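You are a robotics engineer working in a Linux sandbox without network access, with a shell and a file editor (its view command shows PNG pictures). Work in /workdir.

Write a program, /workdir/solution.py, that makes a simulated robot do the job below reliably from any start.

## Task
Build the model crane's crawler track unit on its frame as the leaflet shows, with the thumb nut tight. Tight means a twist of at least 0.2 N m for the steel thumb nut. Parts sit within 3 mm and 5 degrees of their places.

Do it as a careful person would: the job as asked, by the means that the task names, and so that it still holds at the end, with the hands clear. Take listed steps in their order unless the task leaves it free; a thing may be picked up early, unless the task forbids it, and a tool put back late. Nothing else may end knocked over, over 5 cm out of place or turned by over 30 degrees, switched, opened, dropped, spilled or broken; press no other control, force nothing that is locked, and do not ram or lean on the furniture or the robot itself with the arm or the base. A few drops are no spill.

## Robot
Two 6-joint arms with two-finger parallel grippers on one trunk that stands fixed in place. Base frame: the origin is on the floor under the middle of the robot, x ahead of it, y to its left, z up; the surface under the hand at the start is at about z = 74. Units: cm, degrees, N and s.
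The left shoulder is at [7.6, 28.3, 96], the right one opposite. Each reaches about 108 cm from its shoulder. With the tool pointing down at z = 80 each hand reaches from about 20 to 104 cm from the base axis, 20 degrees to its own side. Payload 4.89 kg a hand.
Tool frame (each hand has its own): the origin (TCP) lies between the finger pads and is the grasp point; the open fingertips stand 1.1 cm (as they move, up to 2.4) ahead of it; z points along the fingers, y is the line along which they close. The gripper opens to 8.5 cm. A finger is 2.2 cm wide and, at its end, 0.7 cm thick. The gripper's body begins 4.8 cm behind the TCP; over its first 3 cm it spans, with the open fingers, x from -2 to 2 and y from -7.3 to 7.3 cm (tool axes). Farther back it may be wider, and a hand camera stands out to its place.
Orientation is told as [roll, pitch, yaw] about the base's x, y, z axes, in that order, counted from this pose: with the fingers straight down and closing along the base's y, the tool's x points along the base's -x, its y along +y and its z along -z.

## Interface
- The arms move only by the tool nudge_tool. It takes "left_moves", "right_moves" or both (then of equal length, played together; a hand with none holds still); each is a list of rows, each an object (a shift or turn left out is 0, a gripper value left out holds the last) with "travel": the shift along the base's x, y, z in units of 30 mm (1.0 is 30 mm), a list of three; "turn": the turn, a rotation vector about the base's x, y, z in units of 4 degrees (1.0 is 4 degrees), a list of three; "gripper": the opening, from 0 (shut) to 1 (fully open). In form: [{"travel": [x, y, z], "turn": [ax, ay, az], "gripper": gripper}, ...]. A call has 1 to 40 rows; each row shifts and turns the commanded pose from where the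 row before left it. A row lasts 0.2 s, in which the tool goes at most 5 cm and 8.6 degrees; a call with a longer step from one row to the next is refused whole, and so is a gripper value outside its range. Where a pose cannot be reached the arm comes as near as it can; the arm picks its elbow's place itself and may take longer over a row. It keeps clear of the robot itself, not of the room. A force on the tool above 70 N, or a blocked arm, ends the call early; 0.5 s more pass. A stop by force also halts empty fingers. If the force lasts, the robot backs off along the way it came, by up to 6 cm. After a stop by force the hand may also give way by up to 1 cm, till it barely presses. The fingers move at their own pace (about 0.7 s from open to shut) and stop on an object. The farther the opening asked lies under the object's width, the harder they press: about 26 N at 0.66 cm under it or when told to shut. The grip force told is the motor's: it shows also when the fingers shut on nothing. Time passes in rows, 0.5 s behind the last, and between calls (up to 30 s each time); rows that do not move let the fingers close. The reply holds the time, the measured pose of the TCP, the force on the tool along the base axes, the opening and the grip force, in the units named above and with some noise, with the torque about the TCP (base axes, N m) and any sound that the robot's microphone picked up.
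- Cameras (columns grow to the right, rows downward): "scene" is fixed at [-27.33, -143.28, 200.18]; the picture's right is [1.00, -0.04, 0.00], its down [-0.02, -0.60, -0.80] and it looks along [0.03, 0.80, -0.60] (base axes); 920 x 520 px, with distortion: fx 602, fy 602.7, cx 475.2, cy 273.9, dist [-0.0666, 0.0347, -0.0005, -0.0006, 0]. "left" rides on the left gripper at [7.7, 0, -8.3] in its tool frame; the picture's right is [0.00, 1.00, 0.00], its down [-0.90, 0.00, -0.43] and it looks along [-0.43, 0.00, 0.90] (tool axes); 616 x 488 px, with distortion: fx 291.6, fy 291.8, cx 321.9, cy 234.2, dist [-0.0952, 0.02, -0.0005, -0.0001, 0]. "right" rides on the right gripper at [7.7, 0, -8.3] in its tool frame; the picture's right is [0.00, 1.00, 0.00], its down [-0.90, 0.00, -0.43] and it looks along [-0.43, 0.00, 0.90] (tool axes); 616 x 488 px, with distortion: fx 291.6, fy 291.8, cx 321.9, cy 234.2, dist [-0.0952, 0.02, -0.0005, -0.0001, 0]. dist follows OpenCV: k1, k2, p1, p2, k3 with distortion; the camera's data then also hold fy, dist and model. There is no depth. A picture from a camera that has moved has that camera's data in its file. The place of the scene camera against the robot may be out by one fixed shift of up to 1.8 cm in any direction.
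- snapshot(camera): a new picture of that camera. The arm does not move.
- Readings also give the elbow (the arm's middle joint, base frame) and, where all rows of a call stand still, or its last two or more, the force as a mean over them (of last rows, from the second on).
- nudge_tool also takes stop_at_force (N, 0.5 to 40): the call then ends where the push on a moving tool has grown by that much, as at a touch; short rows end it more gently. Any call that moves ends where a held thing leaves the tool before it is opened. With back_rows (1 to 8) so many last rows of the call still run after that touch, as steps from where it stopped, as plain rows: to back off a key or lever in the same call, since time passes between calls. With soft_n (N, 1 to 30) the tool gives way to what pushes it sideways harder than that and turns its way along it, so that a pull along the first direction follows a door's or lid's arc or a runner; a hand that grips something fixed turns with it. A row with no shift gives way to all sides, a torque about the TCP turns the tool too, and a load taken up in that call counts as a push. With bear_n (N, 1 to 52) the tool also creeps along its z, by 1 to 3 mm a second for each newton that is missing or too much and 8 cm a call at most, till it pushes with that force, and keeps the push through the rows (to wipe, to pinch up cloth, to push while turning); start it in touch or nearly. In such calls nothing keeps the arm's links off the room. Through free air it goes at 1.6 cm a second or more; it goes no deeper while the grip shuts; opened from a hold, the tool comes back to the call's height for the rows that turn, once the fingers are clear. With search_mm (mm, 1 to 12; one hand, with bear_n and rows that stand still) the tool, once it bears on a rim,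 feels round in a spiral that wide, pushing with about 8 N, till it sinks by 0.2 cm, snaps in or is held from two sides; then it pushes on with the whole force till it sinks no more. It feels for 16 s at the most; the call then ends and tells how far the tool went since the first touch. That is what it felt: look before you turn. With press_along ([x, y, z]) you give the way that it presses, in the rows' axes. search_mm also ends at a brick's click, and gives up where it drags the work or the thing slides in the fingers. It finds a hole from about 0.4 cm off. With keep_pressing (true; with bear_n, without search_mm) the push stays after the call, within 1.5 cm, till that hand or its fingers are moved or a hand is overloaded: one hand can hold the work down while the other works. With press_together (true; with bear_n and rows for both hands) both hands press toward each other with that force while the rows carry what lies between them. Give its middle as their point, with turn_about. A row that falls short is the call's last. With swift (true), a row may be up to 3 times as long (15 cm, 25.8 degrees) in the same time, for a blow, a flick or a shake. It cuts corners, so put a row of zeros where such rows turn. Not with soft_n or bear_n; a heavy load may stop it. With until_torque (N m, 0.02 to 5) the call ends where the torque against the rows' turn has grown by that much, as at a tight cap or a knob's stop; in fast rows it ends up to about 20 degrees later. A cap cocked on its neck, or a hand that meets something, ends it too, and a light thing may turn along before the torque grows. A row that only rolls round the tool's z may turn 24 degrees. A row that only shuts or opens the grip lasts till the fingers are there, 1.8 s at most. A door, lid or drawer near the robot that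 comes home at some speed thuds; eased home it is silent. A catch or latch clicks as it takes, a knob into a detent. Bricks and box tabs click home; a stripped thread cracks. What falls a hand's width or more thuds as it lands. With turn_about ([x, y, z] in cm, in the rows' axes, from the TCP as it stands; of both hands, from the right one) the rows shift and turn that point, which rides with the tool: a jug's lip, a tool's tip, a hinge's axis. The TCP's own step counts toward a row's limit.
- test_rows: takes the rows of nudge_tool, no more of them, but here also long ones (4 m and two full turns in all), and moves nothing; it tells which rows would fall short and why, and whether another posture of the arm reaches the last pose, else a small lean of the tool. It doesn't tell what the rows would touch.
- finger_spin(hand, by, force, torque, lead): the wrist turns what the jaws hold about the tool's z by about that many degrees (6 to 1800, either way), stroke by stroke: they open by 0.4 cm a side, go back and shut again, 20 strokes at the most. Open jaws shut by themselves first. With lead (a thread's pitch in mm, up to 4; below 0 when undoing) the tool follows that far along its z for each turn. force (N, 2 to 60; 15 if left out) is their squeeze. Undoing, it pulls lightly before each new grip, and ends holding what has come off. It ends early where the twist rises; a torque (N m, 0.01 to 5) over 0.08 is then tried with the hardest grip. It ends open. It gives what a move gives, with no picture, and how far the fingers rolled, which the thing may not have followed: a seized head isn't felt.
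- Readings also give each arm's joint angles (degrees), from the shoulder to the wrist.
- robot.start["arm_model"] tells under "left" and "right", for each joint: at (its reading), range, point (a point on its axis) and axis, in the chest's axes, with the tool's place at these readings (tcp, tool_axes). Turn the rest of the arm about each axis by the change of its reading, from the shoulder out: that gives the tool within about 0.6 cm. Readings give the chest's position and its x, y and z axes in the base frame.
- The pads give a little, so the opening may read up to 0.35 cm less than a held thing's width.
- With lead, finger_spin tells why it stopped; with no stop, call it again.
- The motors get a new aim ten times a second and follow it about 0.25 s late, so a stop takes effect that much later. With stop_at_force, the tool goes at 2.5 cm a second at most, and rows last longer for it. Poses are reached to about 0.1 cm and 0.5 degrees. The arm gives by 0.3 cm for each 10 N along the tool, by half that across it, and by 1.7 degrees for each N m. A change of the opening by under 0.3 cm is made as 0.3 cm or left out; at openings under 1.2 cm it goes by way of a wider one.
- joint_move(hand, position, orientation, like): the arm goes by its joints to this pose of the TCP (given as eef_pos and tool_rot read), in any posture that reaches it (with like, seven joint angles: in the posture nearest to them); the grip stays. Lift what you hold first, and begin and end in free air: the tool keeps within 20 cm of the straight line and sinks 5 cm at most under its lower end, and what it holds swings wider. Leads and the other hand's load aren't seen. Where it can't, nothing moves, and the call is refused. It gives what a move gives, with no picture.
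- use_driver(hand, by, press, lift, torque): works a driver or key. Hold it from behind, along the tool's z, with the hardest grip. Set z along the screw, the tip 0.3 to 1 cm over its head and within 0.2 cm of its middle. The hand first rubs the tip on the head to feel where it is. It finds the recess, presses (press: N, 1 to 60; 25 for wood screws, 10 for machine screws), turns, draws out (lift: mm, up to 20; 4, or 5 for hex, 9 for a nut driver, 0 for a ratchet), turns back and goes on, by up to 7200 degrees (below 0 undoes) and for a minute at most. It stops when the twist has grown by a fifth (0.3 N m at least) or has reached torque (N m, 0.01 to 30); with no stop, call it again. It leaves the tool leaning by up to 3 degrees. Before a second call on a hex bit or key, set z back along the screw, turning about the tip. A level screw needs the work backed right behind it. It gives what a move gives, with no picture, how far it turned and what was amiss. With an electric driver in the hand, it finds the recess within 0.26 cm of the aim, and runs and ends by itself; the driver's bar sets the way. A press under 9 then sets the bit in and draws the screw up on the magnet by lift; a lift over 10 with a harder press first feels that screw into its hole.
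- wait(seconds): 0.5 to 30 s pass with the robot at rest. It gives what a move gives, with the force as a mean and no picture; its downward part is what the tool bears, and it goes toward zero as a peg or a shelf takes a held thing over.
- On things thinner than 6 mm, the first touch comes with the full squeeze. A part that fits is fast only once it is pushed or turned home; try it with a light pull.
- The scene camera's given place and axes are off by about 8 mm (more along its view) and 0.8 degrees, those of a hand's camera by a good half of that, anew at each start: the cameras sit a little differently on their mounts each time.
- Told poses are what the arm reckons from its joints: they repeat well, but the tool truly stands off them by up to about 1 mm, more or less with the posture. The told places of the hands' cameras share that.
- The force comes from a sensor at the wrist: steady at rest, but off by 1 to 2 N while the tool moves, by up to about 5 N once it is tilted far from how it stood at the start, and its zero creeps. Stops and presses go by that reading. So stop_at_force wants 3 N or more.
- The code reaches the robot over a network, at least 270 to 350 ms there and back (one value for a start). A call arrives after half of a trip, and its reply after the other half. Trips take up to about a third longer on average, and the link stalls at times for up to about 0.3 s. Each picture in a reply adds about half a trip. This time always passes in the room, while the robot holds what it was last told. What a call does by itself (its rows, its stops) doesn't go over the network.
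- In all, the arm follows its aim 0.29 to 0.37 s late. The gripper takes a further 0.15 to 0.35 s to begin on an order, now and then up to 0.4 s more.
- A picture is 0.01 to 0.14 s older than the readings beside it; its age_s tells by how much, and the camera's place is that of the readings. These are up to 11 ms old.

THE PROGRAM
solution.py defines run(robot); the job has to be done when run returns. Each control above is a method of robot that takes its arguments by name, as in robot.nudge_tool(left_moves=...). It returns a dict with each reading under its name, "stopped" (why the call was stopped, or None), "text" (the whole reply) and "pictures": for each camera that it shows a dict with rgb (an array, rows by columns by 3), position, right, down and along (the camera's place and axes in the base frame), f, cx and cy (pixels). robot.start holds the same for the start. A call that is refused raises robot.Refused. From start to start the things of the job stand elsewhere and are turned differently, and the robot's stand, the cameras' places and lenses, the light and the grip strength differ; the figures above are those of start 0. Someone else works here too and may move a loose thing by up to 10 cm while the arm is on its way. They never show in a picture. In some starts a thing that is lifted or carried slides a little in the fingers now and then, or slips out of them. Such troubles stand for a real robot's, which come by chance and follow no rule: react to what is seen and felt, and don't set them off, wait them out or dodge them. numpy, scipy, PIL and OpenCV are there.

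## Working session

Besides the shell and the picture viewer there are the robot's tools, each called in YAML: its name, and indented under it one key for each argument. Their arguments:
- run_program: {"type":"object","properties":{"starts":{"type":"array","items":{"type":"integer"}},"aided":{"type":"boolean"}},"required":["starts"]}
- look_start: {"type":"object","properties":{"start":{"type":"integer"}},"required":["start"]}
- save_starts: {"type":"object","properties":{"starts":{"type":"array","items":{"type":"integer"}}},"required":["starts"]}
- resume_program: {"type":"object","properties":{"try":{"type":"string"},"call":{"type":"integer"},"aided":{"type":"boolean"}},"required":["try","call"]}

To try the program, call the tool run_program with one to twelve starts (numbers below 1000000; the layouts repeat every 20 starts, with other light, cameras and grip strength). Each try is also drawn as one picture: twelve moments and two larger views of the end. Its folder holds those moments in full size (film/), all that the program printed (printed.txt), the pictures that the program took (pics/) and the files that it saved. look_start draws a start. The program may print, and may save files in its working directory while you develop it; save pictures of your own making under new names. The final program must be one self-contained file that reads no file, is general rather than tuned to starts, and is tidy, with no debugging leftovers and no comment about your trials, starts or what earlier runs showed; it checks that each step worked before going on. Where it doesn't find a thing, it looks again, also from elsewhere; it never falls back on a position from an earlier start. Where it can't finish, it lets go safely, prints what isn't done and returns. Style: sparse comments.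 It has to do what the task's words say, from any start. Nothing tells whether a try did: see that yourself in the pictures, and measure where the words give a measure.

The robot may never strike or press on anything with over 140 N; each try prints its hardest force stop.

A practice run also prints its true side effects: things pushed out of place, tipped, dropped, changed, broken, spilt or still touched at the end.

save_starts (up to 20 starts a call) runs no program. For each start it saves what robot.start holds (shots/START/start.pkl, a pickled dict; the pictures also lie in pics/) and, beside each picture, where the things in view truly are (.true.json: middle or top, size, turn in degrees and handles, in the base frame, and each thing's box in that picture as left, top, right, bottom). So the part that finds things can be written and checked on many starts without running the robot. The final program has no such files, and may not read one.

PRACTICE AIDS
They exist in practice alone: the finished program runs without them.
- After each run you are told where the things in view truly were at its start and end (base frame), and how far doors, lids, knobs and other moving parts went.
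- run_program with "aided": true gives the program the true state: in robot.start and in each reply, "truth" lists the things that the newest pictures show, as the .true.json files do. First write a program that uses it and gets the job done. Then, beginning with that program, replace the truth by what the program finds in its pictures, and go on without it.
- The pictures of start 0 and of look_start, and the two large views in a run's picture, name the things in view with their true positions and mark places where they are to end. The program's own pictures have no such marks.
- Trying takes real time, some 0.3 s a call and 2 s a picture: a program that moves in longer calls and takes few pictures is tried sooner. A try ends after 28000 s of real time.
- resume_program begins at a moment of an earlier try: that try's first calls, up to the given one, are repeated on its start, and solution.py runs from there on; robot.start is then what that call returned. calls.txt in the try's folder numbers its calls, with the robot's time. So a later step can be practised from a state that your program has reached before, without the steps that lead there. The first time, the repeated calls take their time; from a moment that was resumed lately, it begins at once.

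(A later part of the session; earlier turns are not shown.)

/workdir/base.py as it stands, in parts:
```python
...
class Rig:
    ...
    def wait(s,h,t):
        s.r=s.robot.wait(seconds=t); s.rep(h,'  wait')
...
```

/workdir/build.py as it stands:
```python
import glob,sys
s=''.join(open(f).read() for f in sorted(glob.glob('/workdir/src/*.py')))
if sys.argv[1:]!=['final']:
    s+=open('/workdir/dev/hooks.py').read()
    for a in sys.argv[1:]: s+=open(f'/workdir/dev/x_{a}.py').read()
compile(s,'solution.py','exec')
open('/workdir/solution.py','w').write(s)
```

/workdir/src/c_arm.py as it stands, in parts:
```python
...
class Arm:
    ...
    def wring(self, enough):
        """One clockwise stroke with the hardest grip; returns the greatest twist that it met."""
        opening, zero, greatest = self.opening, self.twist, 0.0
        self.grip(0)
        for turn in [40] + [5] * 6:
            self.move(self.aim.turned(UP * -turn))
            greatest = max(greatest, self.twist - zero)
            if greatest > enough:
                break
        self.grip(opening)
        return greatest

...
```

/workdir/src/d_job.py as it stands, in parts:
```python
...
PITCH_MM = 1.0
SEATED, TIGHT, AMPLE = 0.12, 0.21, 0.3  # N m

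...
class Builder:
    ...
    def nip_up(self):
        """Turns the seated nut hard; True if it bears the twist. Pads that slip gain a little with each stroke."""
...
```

run_program:
  starts: [18,0,1,3,4,5]

```text
start 18: the program ran to its end; ended at 869 s after 338 calls; force stops 0; side effects: none; picture: runs/014_start18/film.png
truly, at the start (base frame, cm): drive sprocket middle [56.6, 18.6, 76.2], turned 158.0 degrees; idler wheel middle [67.9, 18.2, 76.2], turned -153.0 degrees; road wheel middle [47.4, 14.7, 75.7], turned -79.0 degrees; road wheel middle [49.1, 24.8, 76.2], turned 160.0 degrees; crawler track middle [69.9, -1.6, 76.2], turned -91.0 degrees; guard plate middle [62.0, -15.3, 76.4], turned 0.0 degrees; steel thumb nut middle [47.5, -3.3, 75.2], turned 100.0 degrees; teal club t-shirt middle [70.1, 43.1, 77.8], its own corners (two of the hem, then the upper outer ends) [[61.9, 44.4, 74.2], [71.1, 45.8, 74.1], [72.0, 33.1, 74.1], [64.5, 50.7, 74.1]], the middle of its top edge [79.1, 37.2, 74.1], 16% lying open; track frame middle [57.5, 1.5, 77.5], turned -90.0 degrees; track kit board middle [61.0, 1.5, 75.0], turned -90.0 degrees; track leaflet middle [85.6, -4.4, 87.3], turned -93.0 degrees; teal club t-shirt middle [70.4, -45.7, 77.5], its own corners (two of the hem, then the upper outer ends) [[73.0, -50.0, 74.1], [69.3, -46.0, 74.1], [72.9, -34.7, 74.1], [73.8, -42.7, 74.1]], the middle of its top edge [72.3, -43.3, 80.6], 16% lying open
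truly, at the end (base frame, cm): drive sprocket middle [57.6, 7.7, 76.8], turned 90.0 degrees; idler wheel middle [57.5, -4.8, 76.8], turned -171.0 degrees; road wheel middle [57.0, 3.6, 76.8], turned -151.0 degrees; road wheel middle [57.0, -0.6, 76.8], turned -100.0 degrees; crawler track middle [57.5, 1.3, 76.8], turned -90.0 degrees; guard plate middle [58.0, 1.5, 78.2], turned -91.0 degrees; steel thumb nut middle [58.6, 1.4, 79.3], turned -61.0 degrees; folded club t-shirt middle [39.0, -66.3, 77.1], turned -89.0 degrees; folded club t-shirt middle [39.8, -65.8, 75.0], turned -91.0 degrees; teal club t-shirt middle [70.1, 43.1, 77.8], its own corners (two of the hem, then the upper outer ends) [[61.9, 44.4, 74.2], [71.1, 45.8, 74.1], [72.0, 33.1, 74.1], [64.5, 50.7, 74.1]], the middle of its top edge [79.1, 37.2, 74.1], 16% lying open; teal club t-shirt middle [70.4, -45.7, 77.5], its own corners (two of the hem, then the upper outer ends) [[73.0, -50.0, 74.1], [69.3, -46.0, 74.1], [72.9, -34.7, 74.1], [73.8, -42.7, 74.1]], the middle of its top edge [72.3, -43.3, 80.6], 16% lying open
The track unit is built and the thumb nut is tight.

start 0: the program ran to its end; ended at 869 s after 318 calls; force stops 0; side effects: none; picture: runs/014_start0/film.png
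truly, at the start (base frame, cm): drive sprocket middle [48.6, -2.1, 76.2], turned -91.0 degrees; idler wheel middle [66.9, 17.3, 76.2], turned -41.0 degrees; road wheel middle [51.1, 18.6, 76.2], turned -17.0 degrees; road wheel middle [47.5, 12.2, 75.7], turned 127.0 degrees; crawler track middle [66.6, 2.6, 76.2], turned -84.0 degrees; guard plate middle [62.0, -20.3, 76.4], turned 0.0 degrees; steel thumb nut middle [50.9, -16.1, 76.0], turned 119.0 degrees; teal club t-shirt middle [70.1, 38.1, 77.8], its own corners (two of the hem, then the upper outer ends) [[61.9, 39.4, 74.2], [71.1, 40.8, 74.1], [72.0, 28.1, 74.1], [64.5, 45.7, 74.1]], the middle of its top edge [79.1, 32.2, 74.1], 16% lying open; track frame middle [57.5, -3.5, 77.5], turned -90.0 degrees; track kit board middle [61.0, -3.5, 75.0], turned -90.0 degrees; track leaflet middle [85.1, -3.3, 87.3], turned -90.0 degrees; teal club t-shirt middle [70.4, -50.7, 77.5], its own corners (two of the hem, then the upper outer ends) [[73.0, -55.0, 74.1], [69.3, -51.0, 74.1], [72.9, -39.7, 74.1], [73.8, -47.7, 74.1]], the middle of its top edge [72.3, -48.3, 80.6], 16% lying open
truly, at the end (base frame, cm): drive sprocket middle [57.5, 2.7, 76.8], turned -90.0 degrees; idler wheel middle [57.5, -9.8, 76.8], turned -65.0 degrees; road wheel middle [57.0, -1.5, 76.8], turned -70.0 degrees; road wheel middle [57.0, -5.6, 76.8], turned -150.0 degrees; crawler track middle [57.4, -3.5, 76.8], turned -90.0 degrees; guard plate middle [58.0, -3.6, 78.2], turned -91.0 degrees; steel thumb nut middle [58.6, -3.6, 79.3], turned 98.0 degrees; folded club t-shirt middle [39.0, -71.3, 77.1], turned -89.0 degrees; folded club t-shirt middle [39.8, -70.8, 75.0], turned -91.0 degrees; teal club t-shirt middle [70.1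, 38.1, 77.8], its own corners (two of the hem, then the upper outer ends) [[61.9, 39.4, 74.2], [71.1, 40.8, 74.1], [72.0, 28.1, 74.1], [64.5, 45.7, 74.1]], the middle of its top edge [79.1, 32.2, 74.1], 16% lying open; teal club t-shirt middle [70.4, -50.7, 77.5], its own corners (two of the hem, then the upper outer ends) [[73.0, -55.0, 74.1], [69.3, -51.0, 74.1], [72.9, -39.7, 74.1], [73.8, -47.7, 74.1]], the middle of its top edge [72.3, -48.3, 80.6], 16% lying open
The track unit is built and the thumb nut is tight.

start 1: the program ran to its end; ended at 894 s after 351 calls; force stops 0; side effects: none; picture: runs/014_start1/film.png
truly, at the start (base frame, cm): drive sprocket middle [52.6, 9.7, 75.8], turned 111.0 degrees; idler wheel middle [71.0, 25.3, 76.2], turned 16.0 degrees; road wheel middle [61.4, 32.3, 76.2], turned 78.0 degrees; road wheel middle [52.4, 31.7, 75.6], turned -19.0 degrees; crawler track middle [73.0, 6.5, 76.2], turned -90.0 degrees; guard plate middle [67.0, -10.3, 76.4], turned 0.0 degrees; steel thumb nut middle [55.0, -0.8, 76.0], turned 29.0 degrees; teal club t-shirt middle [75.1, 48.1, 77.8], its own corners (two of the hem, then the upper outer ends) [[66.9, 49.4, 74.2], [76.1, 50.8, 74.1], [77.0, 38.1, 74.1], [69.5, 55.7, 74.1]], the middle of its top edge [84.1, 42.2, 74.1], 16% lying open; track frame middle [62.5, 6.5, 77.5], turned -90.0 degrees; track kit board middle [66.0, 6.5, 75.0], turned -90.0 degrees; teal club t-shirt middle [75.4, -40.7, 77.5], its own corners (two of the hem, then the upper outer ends) [[78.0, -45.0, 74.1], [74.3, -41.0, 74.1], [77.9, -29.7, 74.1], [78.8, -37.7, 74.1]], the middle of its top edge [77.3, -38.3, 80.6], 16% lying open
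truly, at the end (base frame, cm): drive sprocket middle [62.6, 12.8, 76.8], turned 90.0 degrees; idler wheel middle [62.5, 0.2, 76.8], turned 5.0 degrees; road wheel middle [62.0, 4.4, 76.8], turned -10.0 degrees; road wheel middle [62.0, 8.6, 76.8], turned -90.0 degrees; crawler track middle [62.5, 6.4, 76.8], turned -90.0 degrees; guard plate middle [63.0, 6.5, 78.2], turned -91.0 degrees; steel thumb nut middle [63.6, 6.5, 79.3], turned 13.0 degrees; folded club t-shirt middle [44.0, -61.3, 77.1], turned -89.0 degrees; folded club t-shirt middle [44.8, -60.8, 75.0], turned -91.0 degrees; teal club t-shirt middle [75.1, 48.1, 77.8], its own corners (two of the hem, then the upper outer ends) [[66.9, 49.4, 74.2], [76.1, 50.8, 74.1], [77.0, 38.1, 74.1], [69.5, 55.7, 74.1]], the middle of its top edge [84.1, 42.2, 74.1], 16% lying open; teal club t-shirt middle [75.4, -40.7, 77.5], its own corners (two of the hem, then the upper outer ends) [[78.0, -45.0, 74.1], [74.3, -41.0, 74.1], [77.9, -29.7, 74.1], [78.8, -37.7, 74.1]], the middle of its top edge [77.3, -38.3, 80.6], 16% lying open
The track unit is built and the thumb nut is tight.

start 3: the program ran to its end; ended at 807 s after 295 calls; force stops 0; side effects: none; picture: runs/014_start3/film.png
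truly, at the start (base frame, cm): drive sprocket middle [62.2, -13.2, 75.7], turned 84.0 degrees; idler wheel middle [86.0, 12.5, 76.2], turned -5.0 degrees; road wheel middle [62.6, 21.1, 75.7], turned 69.0 degrees; road wheel middle [66.4, -4.8, 76.2], turned -179.0 degrees; crawler track middle [83.0, -3.5, 76.2], turned -90.0 degrees; guard plate middle [77.0, -20.3, 76.4], turned 0.0 degrees; steel thumb nut middle [64.4, -24.2, 76.0], turned -89.0 degrees; track frame middle [72.5, -3.5, 77.5], turned -90.0 degrees; track kit board middle [76.0, -3.5, 75.0], turned -90.0 degrees; teal club t-shirt middle [85.4, -50.7, 77.5], its own corners (two of the hem, then the upper outer ends) [[88.0, -55.0, 74.1], [84.3, -51.0, 74.1], [87.9, -39.7, 74.1], [88.8, -47.7, 74.1]], the middle of its top edge [87.3, -48.3, 80.6], 16% lying open
truly, at the end (base frame, cm): drive sprocket middle [72.6, 2.8, 76.8], turned -1.0 degrees; idler wheel middle [72.5, -9.8, 76.8], turned -26.0 degrees; road wheel middle [72.0, -1.4, 76.8], turned -140.0 degrees; road wheel middle [72.0, -5.6, 76.8], turned -101.0 degrees; crawler track middle [72.6, -3.5, 76.8], turned -91.0 degrees; guard plate middle [73.0, -3.5, 78.2], turned -91.0 degrees; steel thumb nut middle [73.6, -3.5, 79.3], turned -109.0 degrees; folded club t-shirt middle [54.0, -71.3, 77.1], turned -89.0 degrees; folded club t-shirt middle [54.8, -70.8, 75.0], turned -91.0 degrees
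The track unit is built and the thumb nut is tight.

start 4: the program ran to its end; ended at 909 s after 335 calls; force stops 0; side effects: none; picture: runs/014_start4/film.png
truly, at the start (base frame, cm): drive sprocket middle [47.1, 10.4, 75.7], turned 87.0 degrees; idler wheel middle [66.5, 10.3, 76.2], turned -50.0 degrees; road wheel middle [46.4, -9.7, 75.6], turned -89.0 degrees; road wheel middle [54.6, 21.9, 76.2], turned 59.0 degrees; crawler track middle [68.0, -3.5, 76.2], turned -90.0 degrees; guard plate middle [62.0, -20.3, 76.4], turned 0.0 degrees; steel thumb nut middle [52.6, -24.6, 76.0], turned 69.0 degrees; track frame middle [57.5, -3.5, 77.5], turned -90.0 degrees; teal club t-shirt middle [70.4, -50.6, 77.5], its own corners (two of the hem, then the upper outer ends) [[73.1, -54.9, 74.1], [69.3, -51.0, 74.1], [72.9, -39.6, 74.1], [73.8, -47.7, 74.1]], the middle of its top edge [72.3, -48.3, 80.6], 16% lying open; track kit board middle [61.0, -3.5, 75.0], turned -90.0 degrees; teal club t-shirt middle [70.1, 38.2, 77.8], its own corners (two of the hem, then the upper outer ends) [[61.9, 39.4, 74.2], [71.1, 40.8, 74.1], [72.0, 28.2, 74.1], [64.5, 45.7, 74.1]], the middle of its top edge [79.1, 32.2, 74.1], 16% lying open; track leaflet middle [86.0, -5.9, 87.3], turned -88.0 degrees
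truly, at the end (base frame, cm): drive sprocket middle [57.5, 2.8, 76.8], turned -1.0 degrees; idler wheel middle [57.4, -9.8, 76.8], turned -65.0 degrees; road wheel middle [56.9, -5.6, 76.8], turned 20.0 degrees; road wheel middle [57.0, -1.4, 76.8], turned 0.0 degrees; crawler track middle [57.4, -3.6, 76.8], turned -90.0 degrees; guard plate middle [58.0, -3.5, 78.2], turned -91.0 degrees; steel thumb nut middle [58.6, -3.5, 79.3], turned 58.0 degrees; folded club t-shirt middle [39.0, -71.3, 77.1], turned -89.0 degrees; folded club t-shirt middle [39.9, -70.8, 75.0], turned -91.0 degrees; teal club t-shirt middle [70.4, -50.6, 77.5], its own corners (two of the hem, then the upper outer ends) [[73.1, -54.9, 74.1], [69.3, -51.0, 74.1], [72.9, -39.6, 74.1], [73.8, -47.7, 74.1]], the middle of its top edge [72.3, -48.3, 80.6], 16% lying open; teal club t-shirt middle [70.1, 38.2, 77.8], its own corners (two of the hem, then the upper outer ends) [[61.9, 39.4, 74.2], [71.1, 40.8, 74.1], [72.0, 28.2, 74.1], [64.5, 45.7, 74.1]], the middle of its top edge [79.1, 32.2, 74.1], 16% lying open
The track unit is built and the thumb nut is tight.

start 5: the program ran to its end; ended at 834 s after 324 calls; force stops 0; side effects: none; picture: runs/014_start5/film.png
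truly, at the start (base frame, cm): drive sprocket middle [47.6, 16.9, 75.8], turned -176.0 degrees; idler wheel middle [63.2, 21.9, 76.2], turned 46.0 degrees; road wheel middle [64.1, 29.3, 76.2], turned -109.0 degrees; road wheel middle [54.6, 19.2, 76.2], turned 54.0 degrees; crawler track middle [68.0, 6.5, 76.2], turned -90.0 degrees; guard plate middle [62.0, -10.3, 76.4], turned 0.0 degrees; steel thumb nut middle [48.8, 0.3, 76.0], turned -58.0 degrees; teal club t-shirt middle [70.1, 48.1, 77.8], its own corners (two of the hem, then the upper outer ends) [[61.9, 49.4, 74.2], [71.1, 50.8, 74.1], [72.0, 38.1, 74.1], [64.5, 55.7, 74.1]], the middle of its top edge [79.1, 42.2, 74.1], 16% lying open; track frame middle [57.5, 6.5, 77.5], turned -90.0 degrees; track kit board middle [61.0, 6.5, 75.0], turned -90.0 degrees; track leaflet middle [87.7, -3.8, 87.3], turned -92.0 degrees; teal club t-shirt middle [70.4, -40.7, 77.5], its own corners (two of the hem, then the upper outer ends) [[73.0, -45.0, 74.1], [69.3, -41.0, 74.1], [72.9, -29.7, 74.1], [73.8, -37.7, 74.1]], the middle of its top edge [72.3, -38.3, 80.6], 16% lying open
truly, at the end (base frame, cm): drive sprocket middle [57.5, 12.7, 76.8], turned 89.0 degrees; idler wheel middle [57.4, 0.1, 76.8], turned 33.0 degrees; road wheel middle [57.0, 8.5, 76.8], turned 179.0 degrees; road wheel middle [56.9, 4.3, 76.8], turned -20.0 degrees; crawler track middle [57.4, 6.3, 76.8], turned -91.0 degrees; guard plate middle [57.9, 6.4, 78.2], turned -91.0 degrees; steel thumb nut middle [58.5, 6.4, 79.3], turned -81.0 degrees; folded club t-shirt middle [39.0, -61.3, 77.1], turned -89.0 degrees; folded club t-shirt middle [39.8, -60.8, 75.0], turned -91.0 degrees; teal club t-shirt middle [70.1, 48.1,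 77.8], its own corners (two of the hem, then the upper outer ends) [[61.9, 49.4, 74.2], [71.1, 50.8, 74.1], [72.0, 38.1, 74.1], [64.5, 55.7, 74.1]], the middle of its top edge [79.1, 42.2, 74.1], 16% lying open; teal club t-shirt middle [70.4, -40.7, 77.5], its own corners (two of the hem, then the upper outer ends) [[73.0, -45.0, 74.1], [69.3, -41.0, 74.1], [72.9, -29.7, 74.1], [73.8, -37.7, 74.1]], the middle of its top edge [72.3, -38.3, 80.6], 16% lying open
The track unit is built and the thumb nut is tight.
```

```bash
cd /workdir; python3 chk.py 014; ls runs/014_start0 | grep -v "^v0"; cp solution.py /tmp/sol014.py
```

```text
014_start0 S:V@75 I R r T G N  0.46 0.37 0.21 0.07 T 0.01 ~.23 ~.19 ~.23 ~.27 ~.31 ~.22 ~.22 ~.19 | [318 869] cpu 55.69082
014_start1 S:V@75 I:?V@126 R r T G Nw  0.49 0.37 0.21 0.05 T 0.03 ~.20 ~.22 ~.20 ~.30 ~.24 ~.27 ~.26 ~.29 | [351 894] cpu 42.30088
014_start3 S:V?V@106 I R:L@145 R rw T Gw N  0.46 0.32 0.18 0.10 T 0.08 ~.39 ~.40 | [295 807] cpu 38.59661
014_start4 S:V@75 I R r:L@135 r T G Nw  0.41 0.25 0.17 0.02 T -0.0 ~.22 ~.23 ~.18 ~.21 ~.24 ~.20 ~.20 ~.23 | [335 908] cpu 54.75214
014_start5 S:Vw@75 I R rw Tw G N  0.50 0.34 0.21 0.05 T 0.05 ~.21 ~.19 ~.23 ~.22 ~.22 ~.21 ~.27 ~.23 | [324 834] cpu 28.13601
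014_start18 S:V@75 I R rw T Gw N:L@204 N  0.52 0.39 0.20 0.08 T 0.00 ~.18 ~.19 ~.19 ~.22 ~.22 ~.18 ~.23 ~.21 | [338 869] cpu 29.84561
calls.txt
film
film.png
log.txt
pics
printed.txt
solution.py
```

View /workdir/runs/014_start5/film.png

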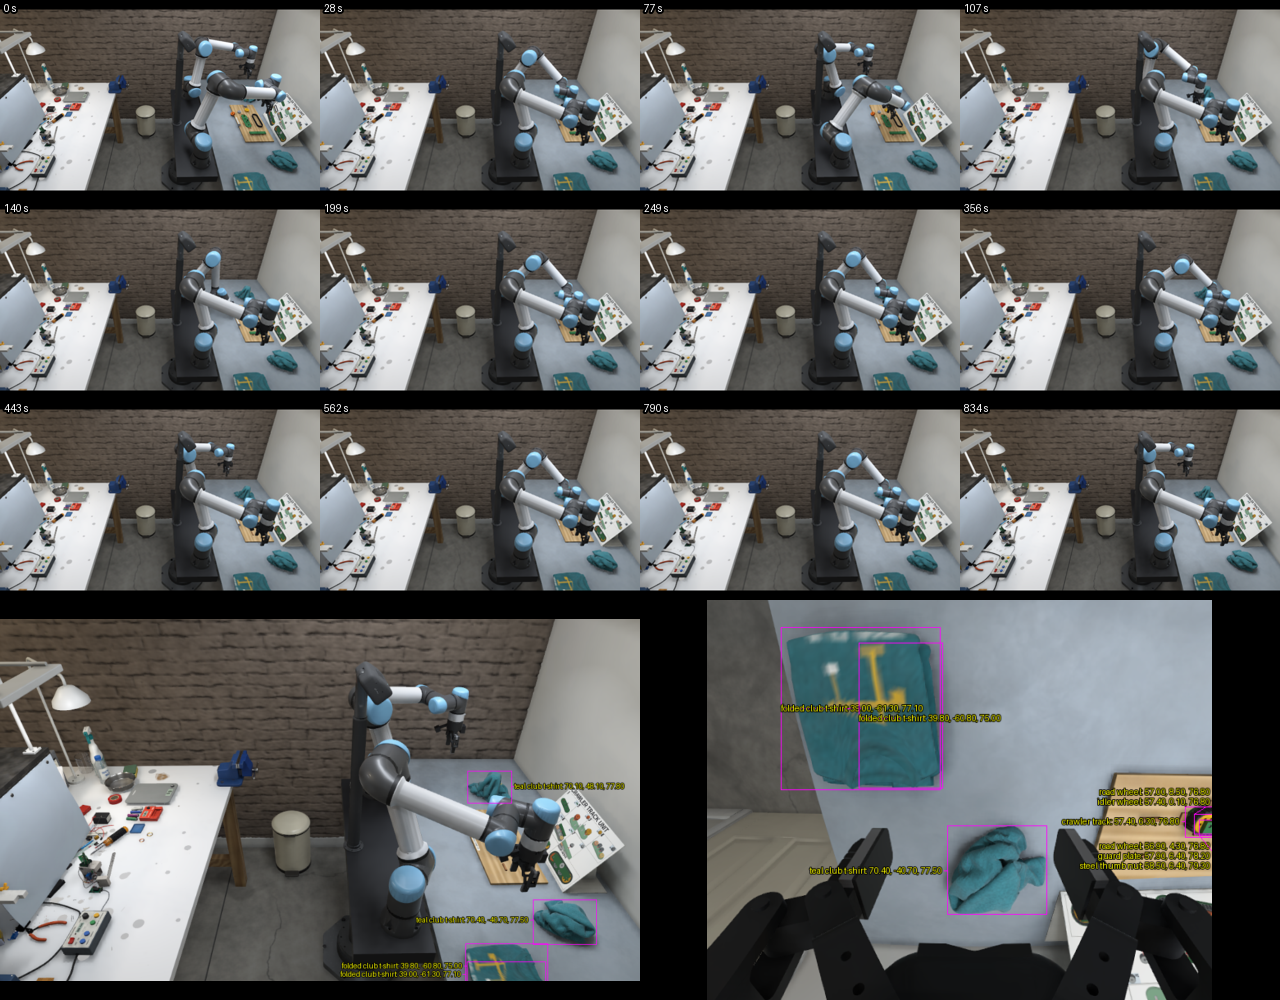

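```bash
cd /workdir && for s in 0 1 3 4 5 18; do grep -m1 -B3 "] wring" runs/014_start$s/log.txt | head -1 | cut -c1-170; done; grep -m1 -B14 "] wring" runs/014_start18/log.txt | cut -c1-170
cat > solution.py <<'EOF'
import numpy as np
def run(robot):
    s=robot.start
    side='left' if s['left_eef_pos'][2]<90 else 'right'
    S={"travel":[0,0,0]}
    R=[s]
    def go(rows,**k):
        R[0]=robot.nudge_tool(**{side+'_moves':rows},**k); return R[0]
    def nut():
        T={t['name']:t for t in robot.snapshot(camera=side)['truth']}
        return T['steel thumb nut']['yaw']-T['guard plate']['yaw']-90
    def tq(n=4): return [go([S,S])[side+'_wrist_torque'][2] for _ in range(n)]
    def home(yaw,z=81.22):
        r=R[0]; d=(np.array([*s[side+'_eef_pos'][:2],z])-r[side+'_eef_pos'])/3
        go([{"travel":(d/12).tolist(),"turn":[0,0,(yaw-r[side+'_tool_rot'][2])/4/30]}]*12+[{"turn":[0,0,(yaw-r[side+'_tool_rot'][2])/4/30]}]*18+[S,S])
    def roll(deg,per,**k):
        n=int(np.ceil(abs(deg)/per)); return go([{"turn":[0,0,-deg/4/n]}]*n,**k)
    shut=lambda: go([{"gripper":0},S]); opn=lambda: go([{"gripper":0.45},S])
    print('yaw',nut(),'noise',tq(12),'wait',[robot.wait(seconds=3)[side+'_wrist_torque'][2] for _ in range(6)])
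    home(-30); shut(); roll(-50,3); print('undone',nut())
    out=[]
    for k in range(26):
        roll(3,3); t=tq(); out.append(f"{nut():.0f}:{np.mean(t):.3f}")
    print(*out); opn()
    for k in range(2):
        home(50); r=R[0]=robot.finger_spin(hand=side,by=90,force=60,torque=0.5); print(nut(),r['stopped'])
EOF
```

```text
[238 711]   . nudge r  [58.51, -3.59, 81.23] [0.0, 0.1, 31.6] F [0.1, 0.9, -0.2] M [-0.07, 0.1, 0.11] w 2.51 25.2 
[266 732]   . nudge l  [63.6, 6.47, 81.21] [0.0, 0.0, -36.8] F [0.2, -2.3, 0.6] M [-0.04, 0.09, 0.15] w 2.6 27.7 
[281 775]   . nudge r  [73.66, -3.54, 81.25] [0.2, 0.1, 90.0] F [-2.3, 0.9, 0.2] M [-0.13, -0.01, -0.01] w 2.56 45.6 
[252 742]   . nudge r  [58.57, -3.54, 81.26] [0.1, -0.3, 32.2] F [-0.2, 0.8, -0.1] M [-0.05, 0.01, 0.13] w 2.61 19.3 
[243 680]   . nudge l  [58.66, 6.35, 81.25] [-0.1, 0.0, -39.3] F [-0.8, 0.3, 0.0] M [-0.09, -0.04, 0.2] w 2.6 22.5 
[254 708]   . nudge r  [58.58, 1.47, 81.25] [0.4, 0.0, 35.3] F [-1.3, -0.9, 1.4] M [0.03, 0.11, 0.08] w 2.58 22.1 
[245 691]   . finge r {'hand': 'right', 'by': 520, 'lead': 1.0, 'torque': 0.12} [58.66, 1.42, 81.38] [0.2, 0.1, -3.2] F [-1.0, 0.2, 0.1] M [-0.03, -0.13, -0.02] w 3.94 0.
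[246 691]   look r
[246 691]    refine nut_height thumb nut [ 1.069 -0.026  3.358] n=[-0.5  0. ] yaw=0.0 s=0.70
[246 691] nut_height  -> 0.008 
[247 696]   . nudge r  [58.65, 1.43, 81.26] [0.4, 0.0, 99.9] F [-0.9, -0.7, 0.4] M [0.11, -0.11, -0.01] w 3.94 0.0 
[248 698]   . nudge r  [58.62, 1.43, 81.25] [0.5, 0.0, 99.9] F [-2.4, -0.9, 0.5] M [0.13, -0.09, -0.02] w 2.58 22.4 
[249 701]   . nudge r  [58.56, 1.47, 81.26] [0.4, 0.2, 60.2] F [-3.2, 0.0, 0.7] M [0.11, -0.01, 0.06] w 2.55 21.9 
[250 702]   . nudge r  [58.59, 1.51, 81.26] [0.3, 0.1, 55.3] F [-2.8, 1.2, 1.1] M [0.01, 0.02, 0.04] w 2.52 22.3 
[251 704]   . nudge r  [58.55, 1.44, 81.26] [0.4, 0.1, 50.5] F [-4.0, -0.1, 1.5] M [0.05, 0.06, 0.15] w 2.52 21.9 
[252 705]   . nudge r  [58.57, 1.48, 81.25] [0.3, 0.0, 45.5] F [-3.3, 1.5, 0.1] M [-0.02, -0.08, 0.17] w 2.55 22.2 
[253 707]   . nudge r  [58.61, 1.51, 81.25] [0.4, 0.0, 40.4] F [-3.1, 2.0, 0.9] M [-0.08, -0.09, 0.15] w 2.58 21.5 
[254 708]   . nudge r  [58.58, 1.47, 81.25] [0.4, 0.0, 35.3] F [-1.3, -0.9, 1.4] M [0.03, 0.11, 0.08] w 2.58 22.1 
[255 710]   . nudge r  [58.6, 1.48, 81.25] [0.4, 0.0, 30.3] F [-0.6, 2.6, 1.2] M [0.01, 0.02, 0.04] w 2.55 22.1 
[256 712]   . nudge r  [58.64, 1.44, 81.24] [0.4, 0.0, 30.2] F [0.1, 0.1, 1.1] M [-0.01, 0.01, -0.01] w 4.01 0.1 
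[256 712] wring  -> 0.180 
```

```bash
cd /workdir && grep "] wring" runs/014_start4/log.txt | tail -1; grep "finge" runs/014_start4/log.txt | cut -c1-12 | tail -1
```

```text
[328 892] wring  -> 0.230 
[242 723]   
```

resume_program:
  try: "014_start4"
  call: 328
  aided: true

```text
start 4: the program ran to its end; ended at 1179 s after 186 calls; force stops 0; side effects: none; picture: runs/015_start4/film.png
truly, at the start (base frame, cm): drive sprocket middle [47.1, 10.4, 75.7], turned 87.0 degrees; idler wheel middle [66.5, 10.3, 76.2], turned -50.0 degrees; road wheel middle [46.4, -9.7, 75.6], turned -89.0 degrees; road wheel middle [54.6, 21.9, 76.2], turned 59.0 degrees; crawler track middle [68.0, -3.5, 76.2], turned -90.0 degrees; guard plate middle [62.0, -20.3, 76.4], turned 0.0 degrees; steel thumb nut middle [52.6, -24.6, 76.0], turned 69.0 degrees; track frame middle [57.5, -3.5, 77.5], turned -90.0 degrees; teal club t-shirt middle [70.4, -50.6, 77.5], its own corners (two of the hem, then the upper outer ends) [[73.1, -54.9, 74.1], [69.3, -51.0, 74.1], [72.9, -39.6, 74.1], [73.8, -47.7, 74.1]], the middle of its top edge [72.3, -48.3, 80.6], 16% lying open; track kit board middle [61.0, -3.5, 75.0], turned -90.0 degrees; teal club t-shirt middle [70.1, 38.2, 77.8], its own corners (two of the hem, then the upper outer ends) [[61.9, 39.4, 74.2], [71.1, 40.8, 74.1], [72.0, 28.2, 74.1], [64.5, 45.7, 74.1]], the middle of its top edge [79.1, 32.2, 74.1], 16% lying open; track leaflet middle [86.0, -5.9, 87.3], turned -88.0 degrees
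truly, at the end (base frame, cm): drive sprocket middle [57.5, 2.8, 76.8], turned 0.0 degrees; idler wheel middle [57.4, -9.8, 76.8], turned -65.0 degrees; road wheel middle [56.9, -5.6, 76.8], turned 20.0 degrees; road wheel middle [57.0, -1.4, 76.8], turned 0.0 degrees; crawler track middle [57.4, -3.6, 76.8], turned -90.0 degrees; guard plate middle [58.0, -3.5, 78.2], turned -91.0 degrees; steel thumb nut middle [58.6, -3.5, 79.3], turned 54.0 degrees; track frame middle [57.5, -3.5, 77.5], turned -91.0 degrees; track kit board middle [61.0, -3.5, 75.0], turned -90.0 degrees; track leaflet middle [86.0, -5.9, 87.3], turned -88.0 degrees; teal club t-shirt middle [70.1, 38.2, 77.8], its own corners (two of the hem, then the upper outer ends) [[61.9, 39.4, 74.2], [71.1, 40.8, 74.1], [72.0, 28.2, 74.1], [64.5, 45.7, 74.1]], the middle of its top edge [79.1, 32.2, 74.1], 16% lying open
yaw 59.0 noise [0.01, 0.02, 0.01, 0.02, 0.02, 0.01, 0.02, 0.02, 0.02, 0.02, 0.02, 0.02] wait [0.02, 0.02, 0.01, 0.02, 0.01, 0.01]
undone 60.0
60:0.075 59:0.112 59:0.140 59:0.150 58:0.133 58:0.128 58:0.117 58:0.100 58:0.068 58:0.028 57:0.033 58:0.087 58:0.103 57:0.152 57:0.135 57:0.120 57:0.100 57:0.107 57:0.048 57:0.072 57:0.048 56:0.072 56:0.138 56:0.168 56:0.180 55:0.158
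55.0 None
55.0 None
```

```bash
cd /workdir && grep "finge" runs/014_start4/log.txt | tail -2 | cut -c1-12,170-300
cat > solution.py <<'EOF'
import numpy as np
def run(robot):
    s=robot.start
    side='left' if s['left_eef_pos'][2]<90 else 'right'
    S={"travel":[0,0,0]}
    R=[s]
    def go(rows,**k):
        R[0]=robot.nudge_tool(**{side+'_moves':rows},**k); return R[0]
    def nut():
        T={t['name']:t for t in robot.snapshot(camera=side)['truth']}
        return T['steel thumb nut']['yaw']-T['guard plate']['yaw']-90
    def home(yaw,z=81.25):
        r=R[0]; d=(np.array([*s[side+'_eef_pos'][:2],z])-r[side+'_eef_pos'])/3
        go([{"travel":(d/12).tolist(),"turn":[0,0,(yaw-r[side+'_tool_rot'][2])/4/30]}]*12+[{"turn":[0,0,(yaw-r[side+'_tool_rot'][2])/4/30]}]*18+[S,S])
    def roll(deg,per,**k):
        n=int(np.ceil(abs(deg)/per)); return go([{"turn":[0,0,-deg/4/n]}]*n,**k)[side+'_wrist_torque'][2]
    shut=lambda: go([{"gripper":0},S]); opn=lambda: go([{"gripper":0.45},S])
    hot=0
    for stroke in range(12):
        home(100); z=R[0][side+'_wrist_torque'][2]; shut(); out=[]; t=0; done=0
        while done<120:
            d=4 if t>0.04 and not hot else 15
            t=roll(d,8)-z; done+=d; out.append(f"{nut():.0f}:{t:.2f}")
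        print(*out); opn()
        if t>0.08 or hot: hot+=1
        if hot==4: break
EOF
```

```text
[239 700]   0.1 ['fingers rolled: 520.0', 'strokes: 4']
[242 723]   1 ['fingers rolled: 78.0', 'strokes: 3', 'stopped: the twist at the wrist rose to the torque asked for']
```

resume_program:
  try: "014_start4"
  call: 241
  aided: true

```text
start 4: the program ran to its end; ended at 830 s after 94 calls; force stops 0; side effects: none; picture: runs/016_start4/film.png
truly, at the start (base frame, cm): drive sprocket middle [47.1, 10.4, 75.7], turned 87.0 degrees; idler wheel middle [66.5, 10.3, 76.2], turned -50.0 degrees; road wheel middle [46.4, -9.7, 75.6], turned -89.0 degrees; road wheel middle [54.6, 21.9, 76.2], turned 59.0 degrees; crawler track middle [68.0, -3.5, 76.2], turned -90.0 degrees; guard plate middle [62.0, -20.3, 76.4], turned 0.0 degrees; steel thumb nut middle [52.6, -24.6, 76.0], turned 69.0 degrees; track frame middle [57.5, -3.5, 77.5], turned -90.0 degrees; teal club t-shirt middle [70.4, -50.6, 77.5], its own corners (two of the hem, then the upper outer ends) [[73.1, -54.9, 74.1], [69.3, -51.0, 74.1], [72.9, -39.6, 74.1], [73.8, -47.7, 74.1]], the middle of its top edge [72.3, -48.3, 80.6], 16% lying open; track kit board middle [61.0, -3.5, 75.0], turned -90.0 degrees; teal club t-shirt middle [70.1, 38.2, 77.8], its own corners (two of the hem, then the upper outer ends) [[61.9, 39.4, 74.2], [71.1, 40.8, 74.1], [72.0, 28.2, 74.1], [64.5, 45.7, 74.1]], the middle of its top edge [79.1, 32.2, 74.1], 16% lying open; track leaflet middle [86.0, -5.9, 87.3], turned -88.0 degrees
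truly, at the end (base frame, cm): drive sprocket middle [57.5, 2.8, 76.8], turned -1.0 degrees; idler wheel middle [57.4, -9.8, 76.8], turned -65.0 degrees; road wheel middle [57.0, -5.6, 76.8], turned 20.0 degrees; road wheel middle [57.0, -1.4, 76.8], turned 0.0 degrees; crawler track middle [57.4, -3.6, 76.8], turned -90.0 degrees; guard plate middle [58.0, -3.5, 78.2], turned -91.0 degrees; steel thumb nut middle [58.6, -3.5, 79.3], turned 60.0 degrees; track frame middle [57.5, -3.5, 77.5], turned -90.0 degrees; track kit board middle [61.0, -3.5, 75.0], turned -90.0 degrees; track leaflet middle [86.0, -5.9, 87.3], turned -88.0 degrees; teal club t-shirt middle [70.1, 38.2, 77.8], its own corners (two of the hem, then the upper outer ends) [[61.9, 39.4, 74.2], [71.1, 40.8, 74.1], [72.0, 28.2, 74.1], [64.5, 45.7, 74.1]], the middle of its top edge [79.1, 32.2, 74.1], 16% lying open
148:0.01 133:0.05 129:0.03 114:0.04 99:0.03 84:0.10 80:0.10 79:0.11 78:0.08 78:0.12 75:0.15 72:0.20 71:0.24 68:0.29 66:0.25 65:0.22 65:0.19
65:0.07 65:0.21 65:0.07 64:0.22 64:0.09 64:0.22 64:0.09 64:0.21
63:0.09 63:0.21 63:0.10 63:0.22 63:0.11 63:0.23 62:0.09 62:0.22
62:0.09 62:0.23 62:0.09 62:0.22 61:0.12 61:0.27 61:0.11 61:0.24
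```

```bash
cd /workdir && sed -i 's/self.move(self.aim.turned(UP \* -turn))/self.move(self.aim.turned(UP * -turn), hold=0)/' src/c_arm.py && sed -i 's/SEATED, TIGHT, AMPLE = 0.12, 0.21, 0.3/SEATED, TIGHT, AMPLE = 0.12, 0.2, 0.3/' src/d_job.py && python3 build.py trace
```

```text
(no output)
```

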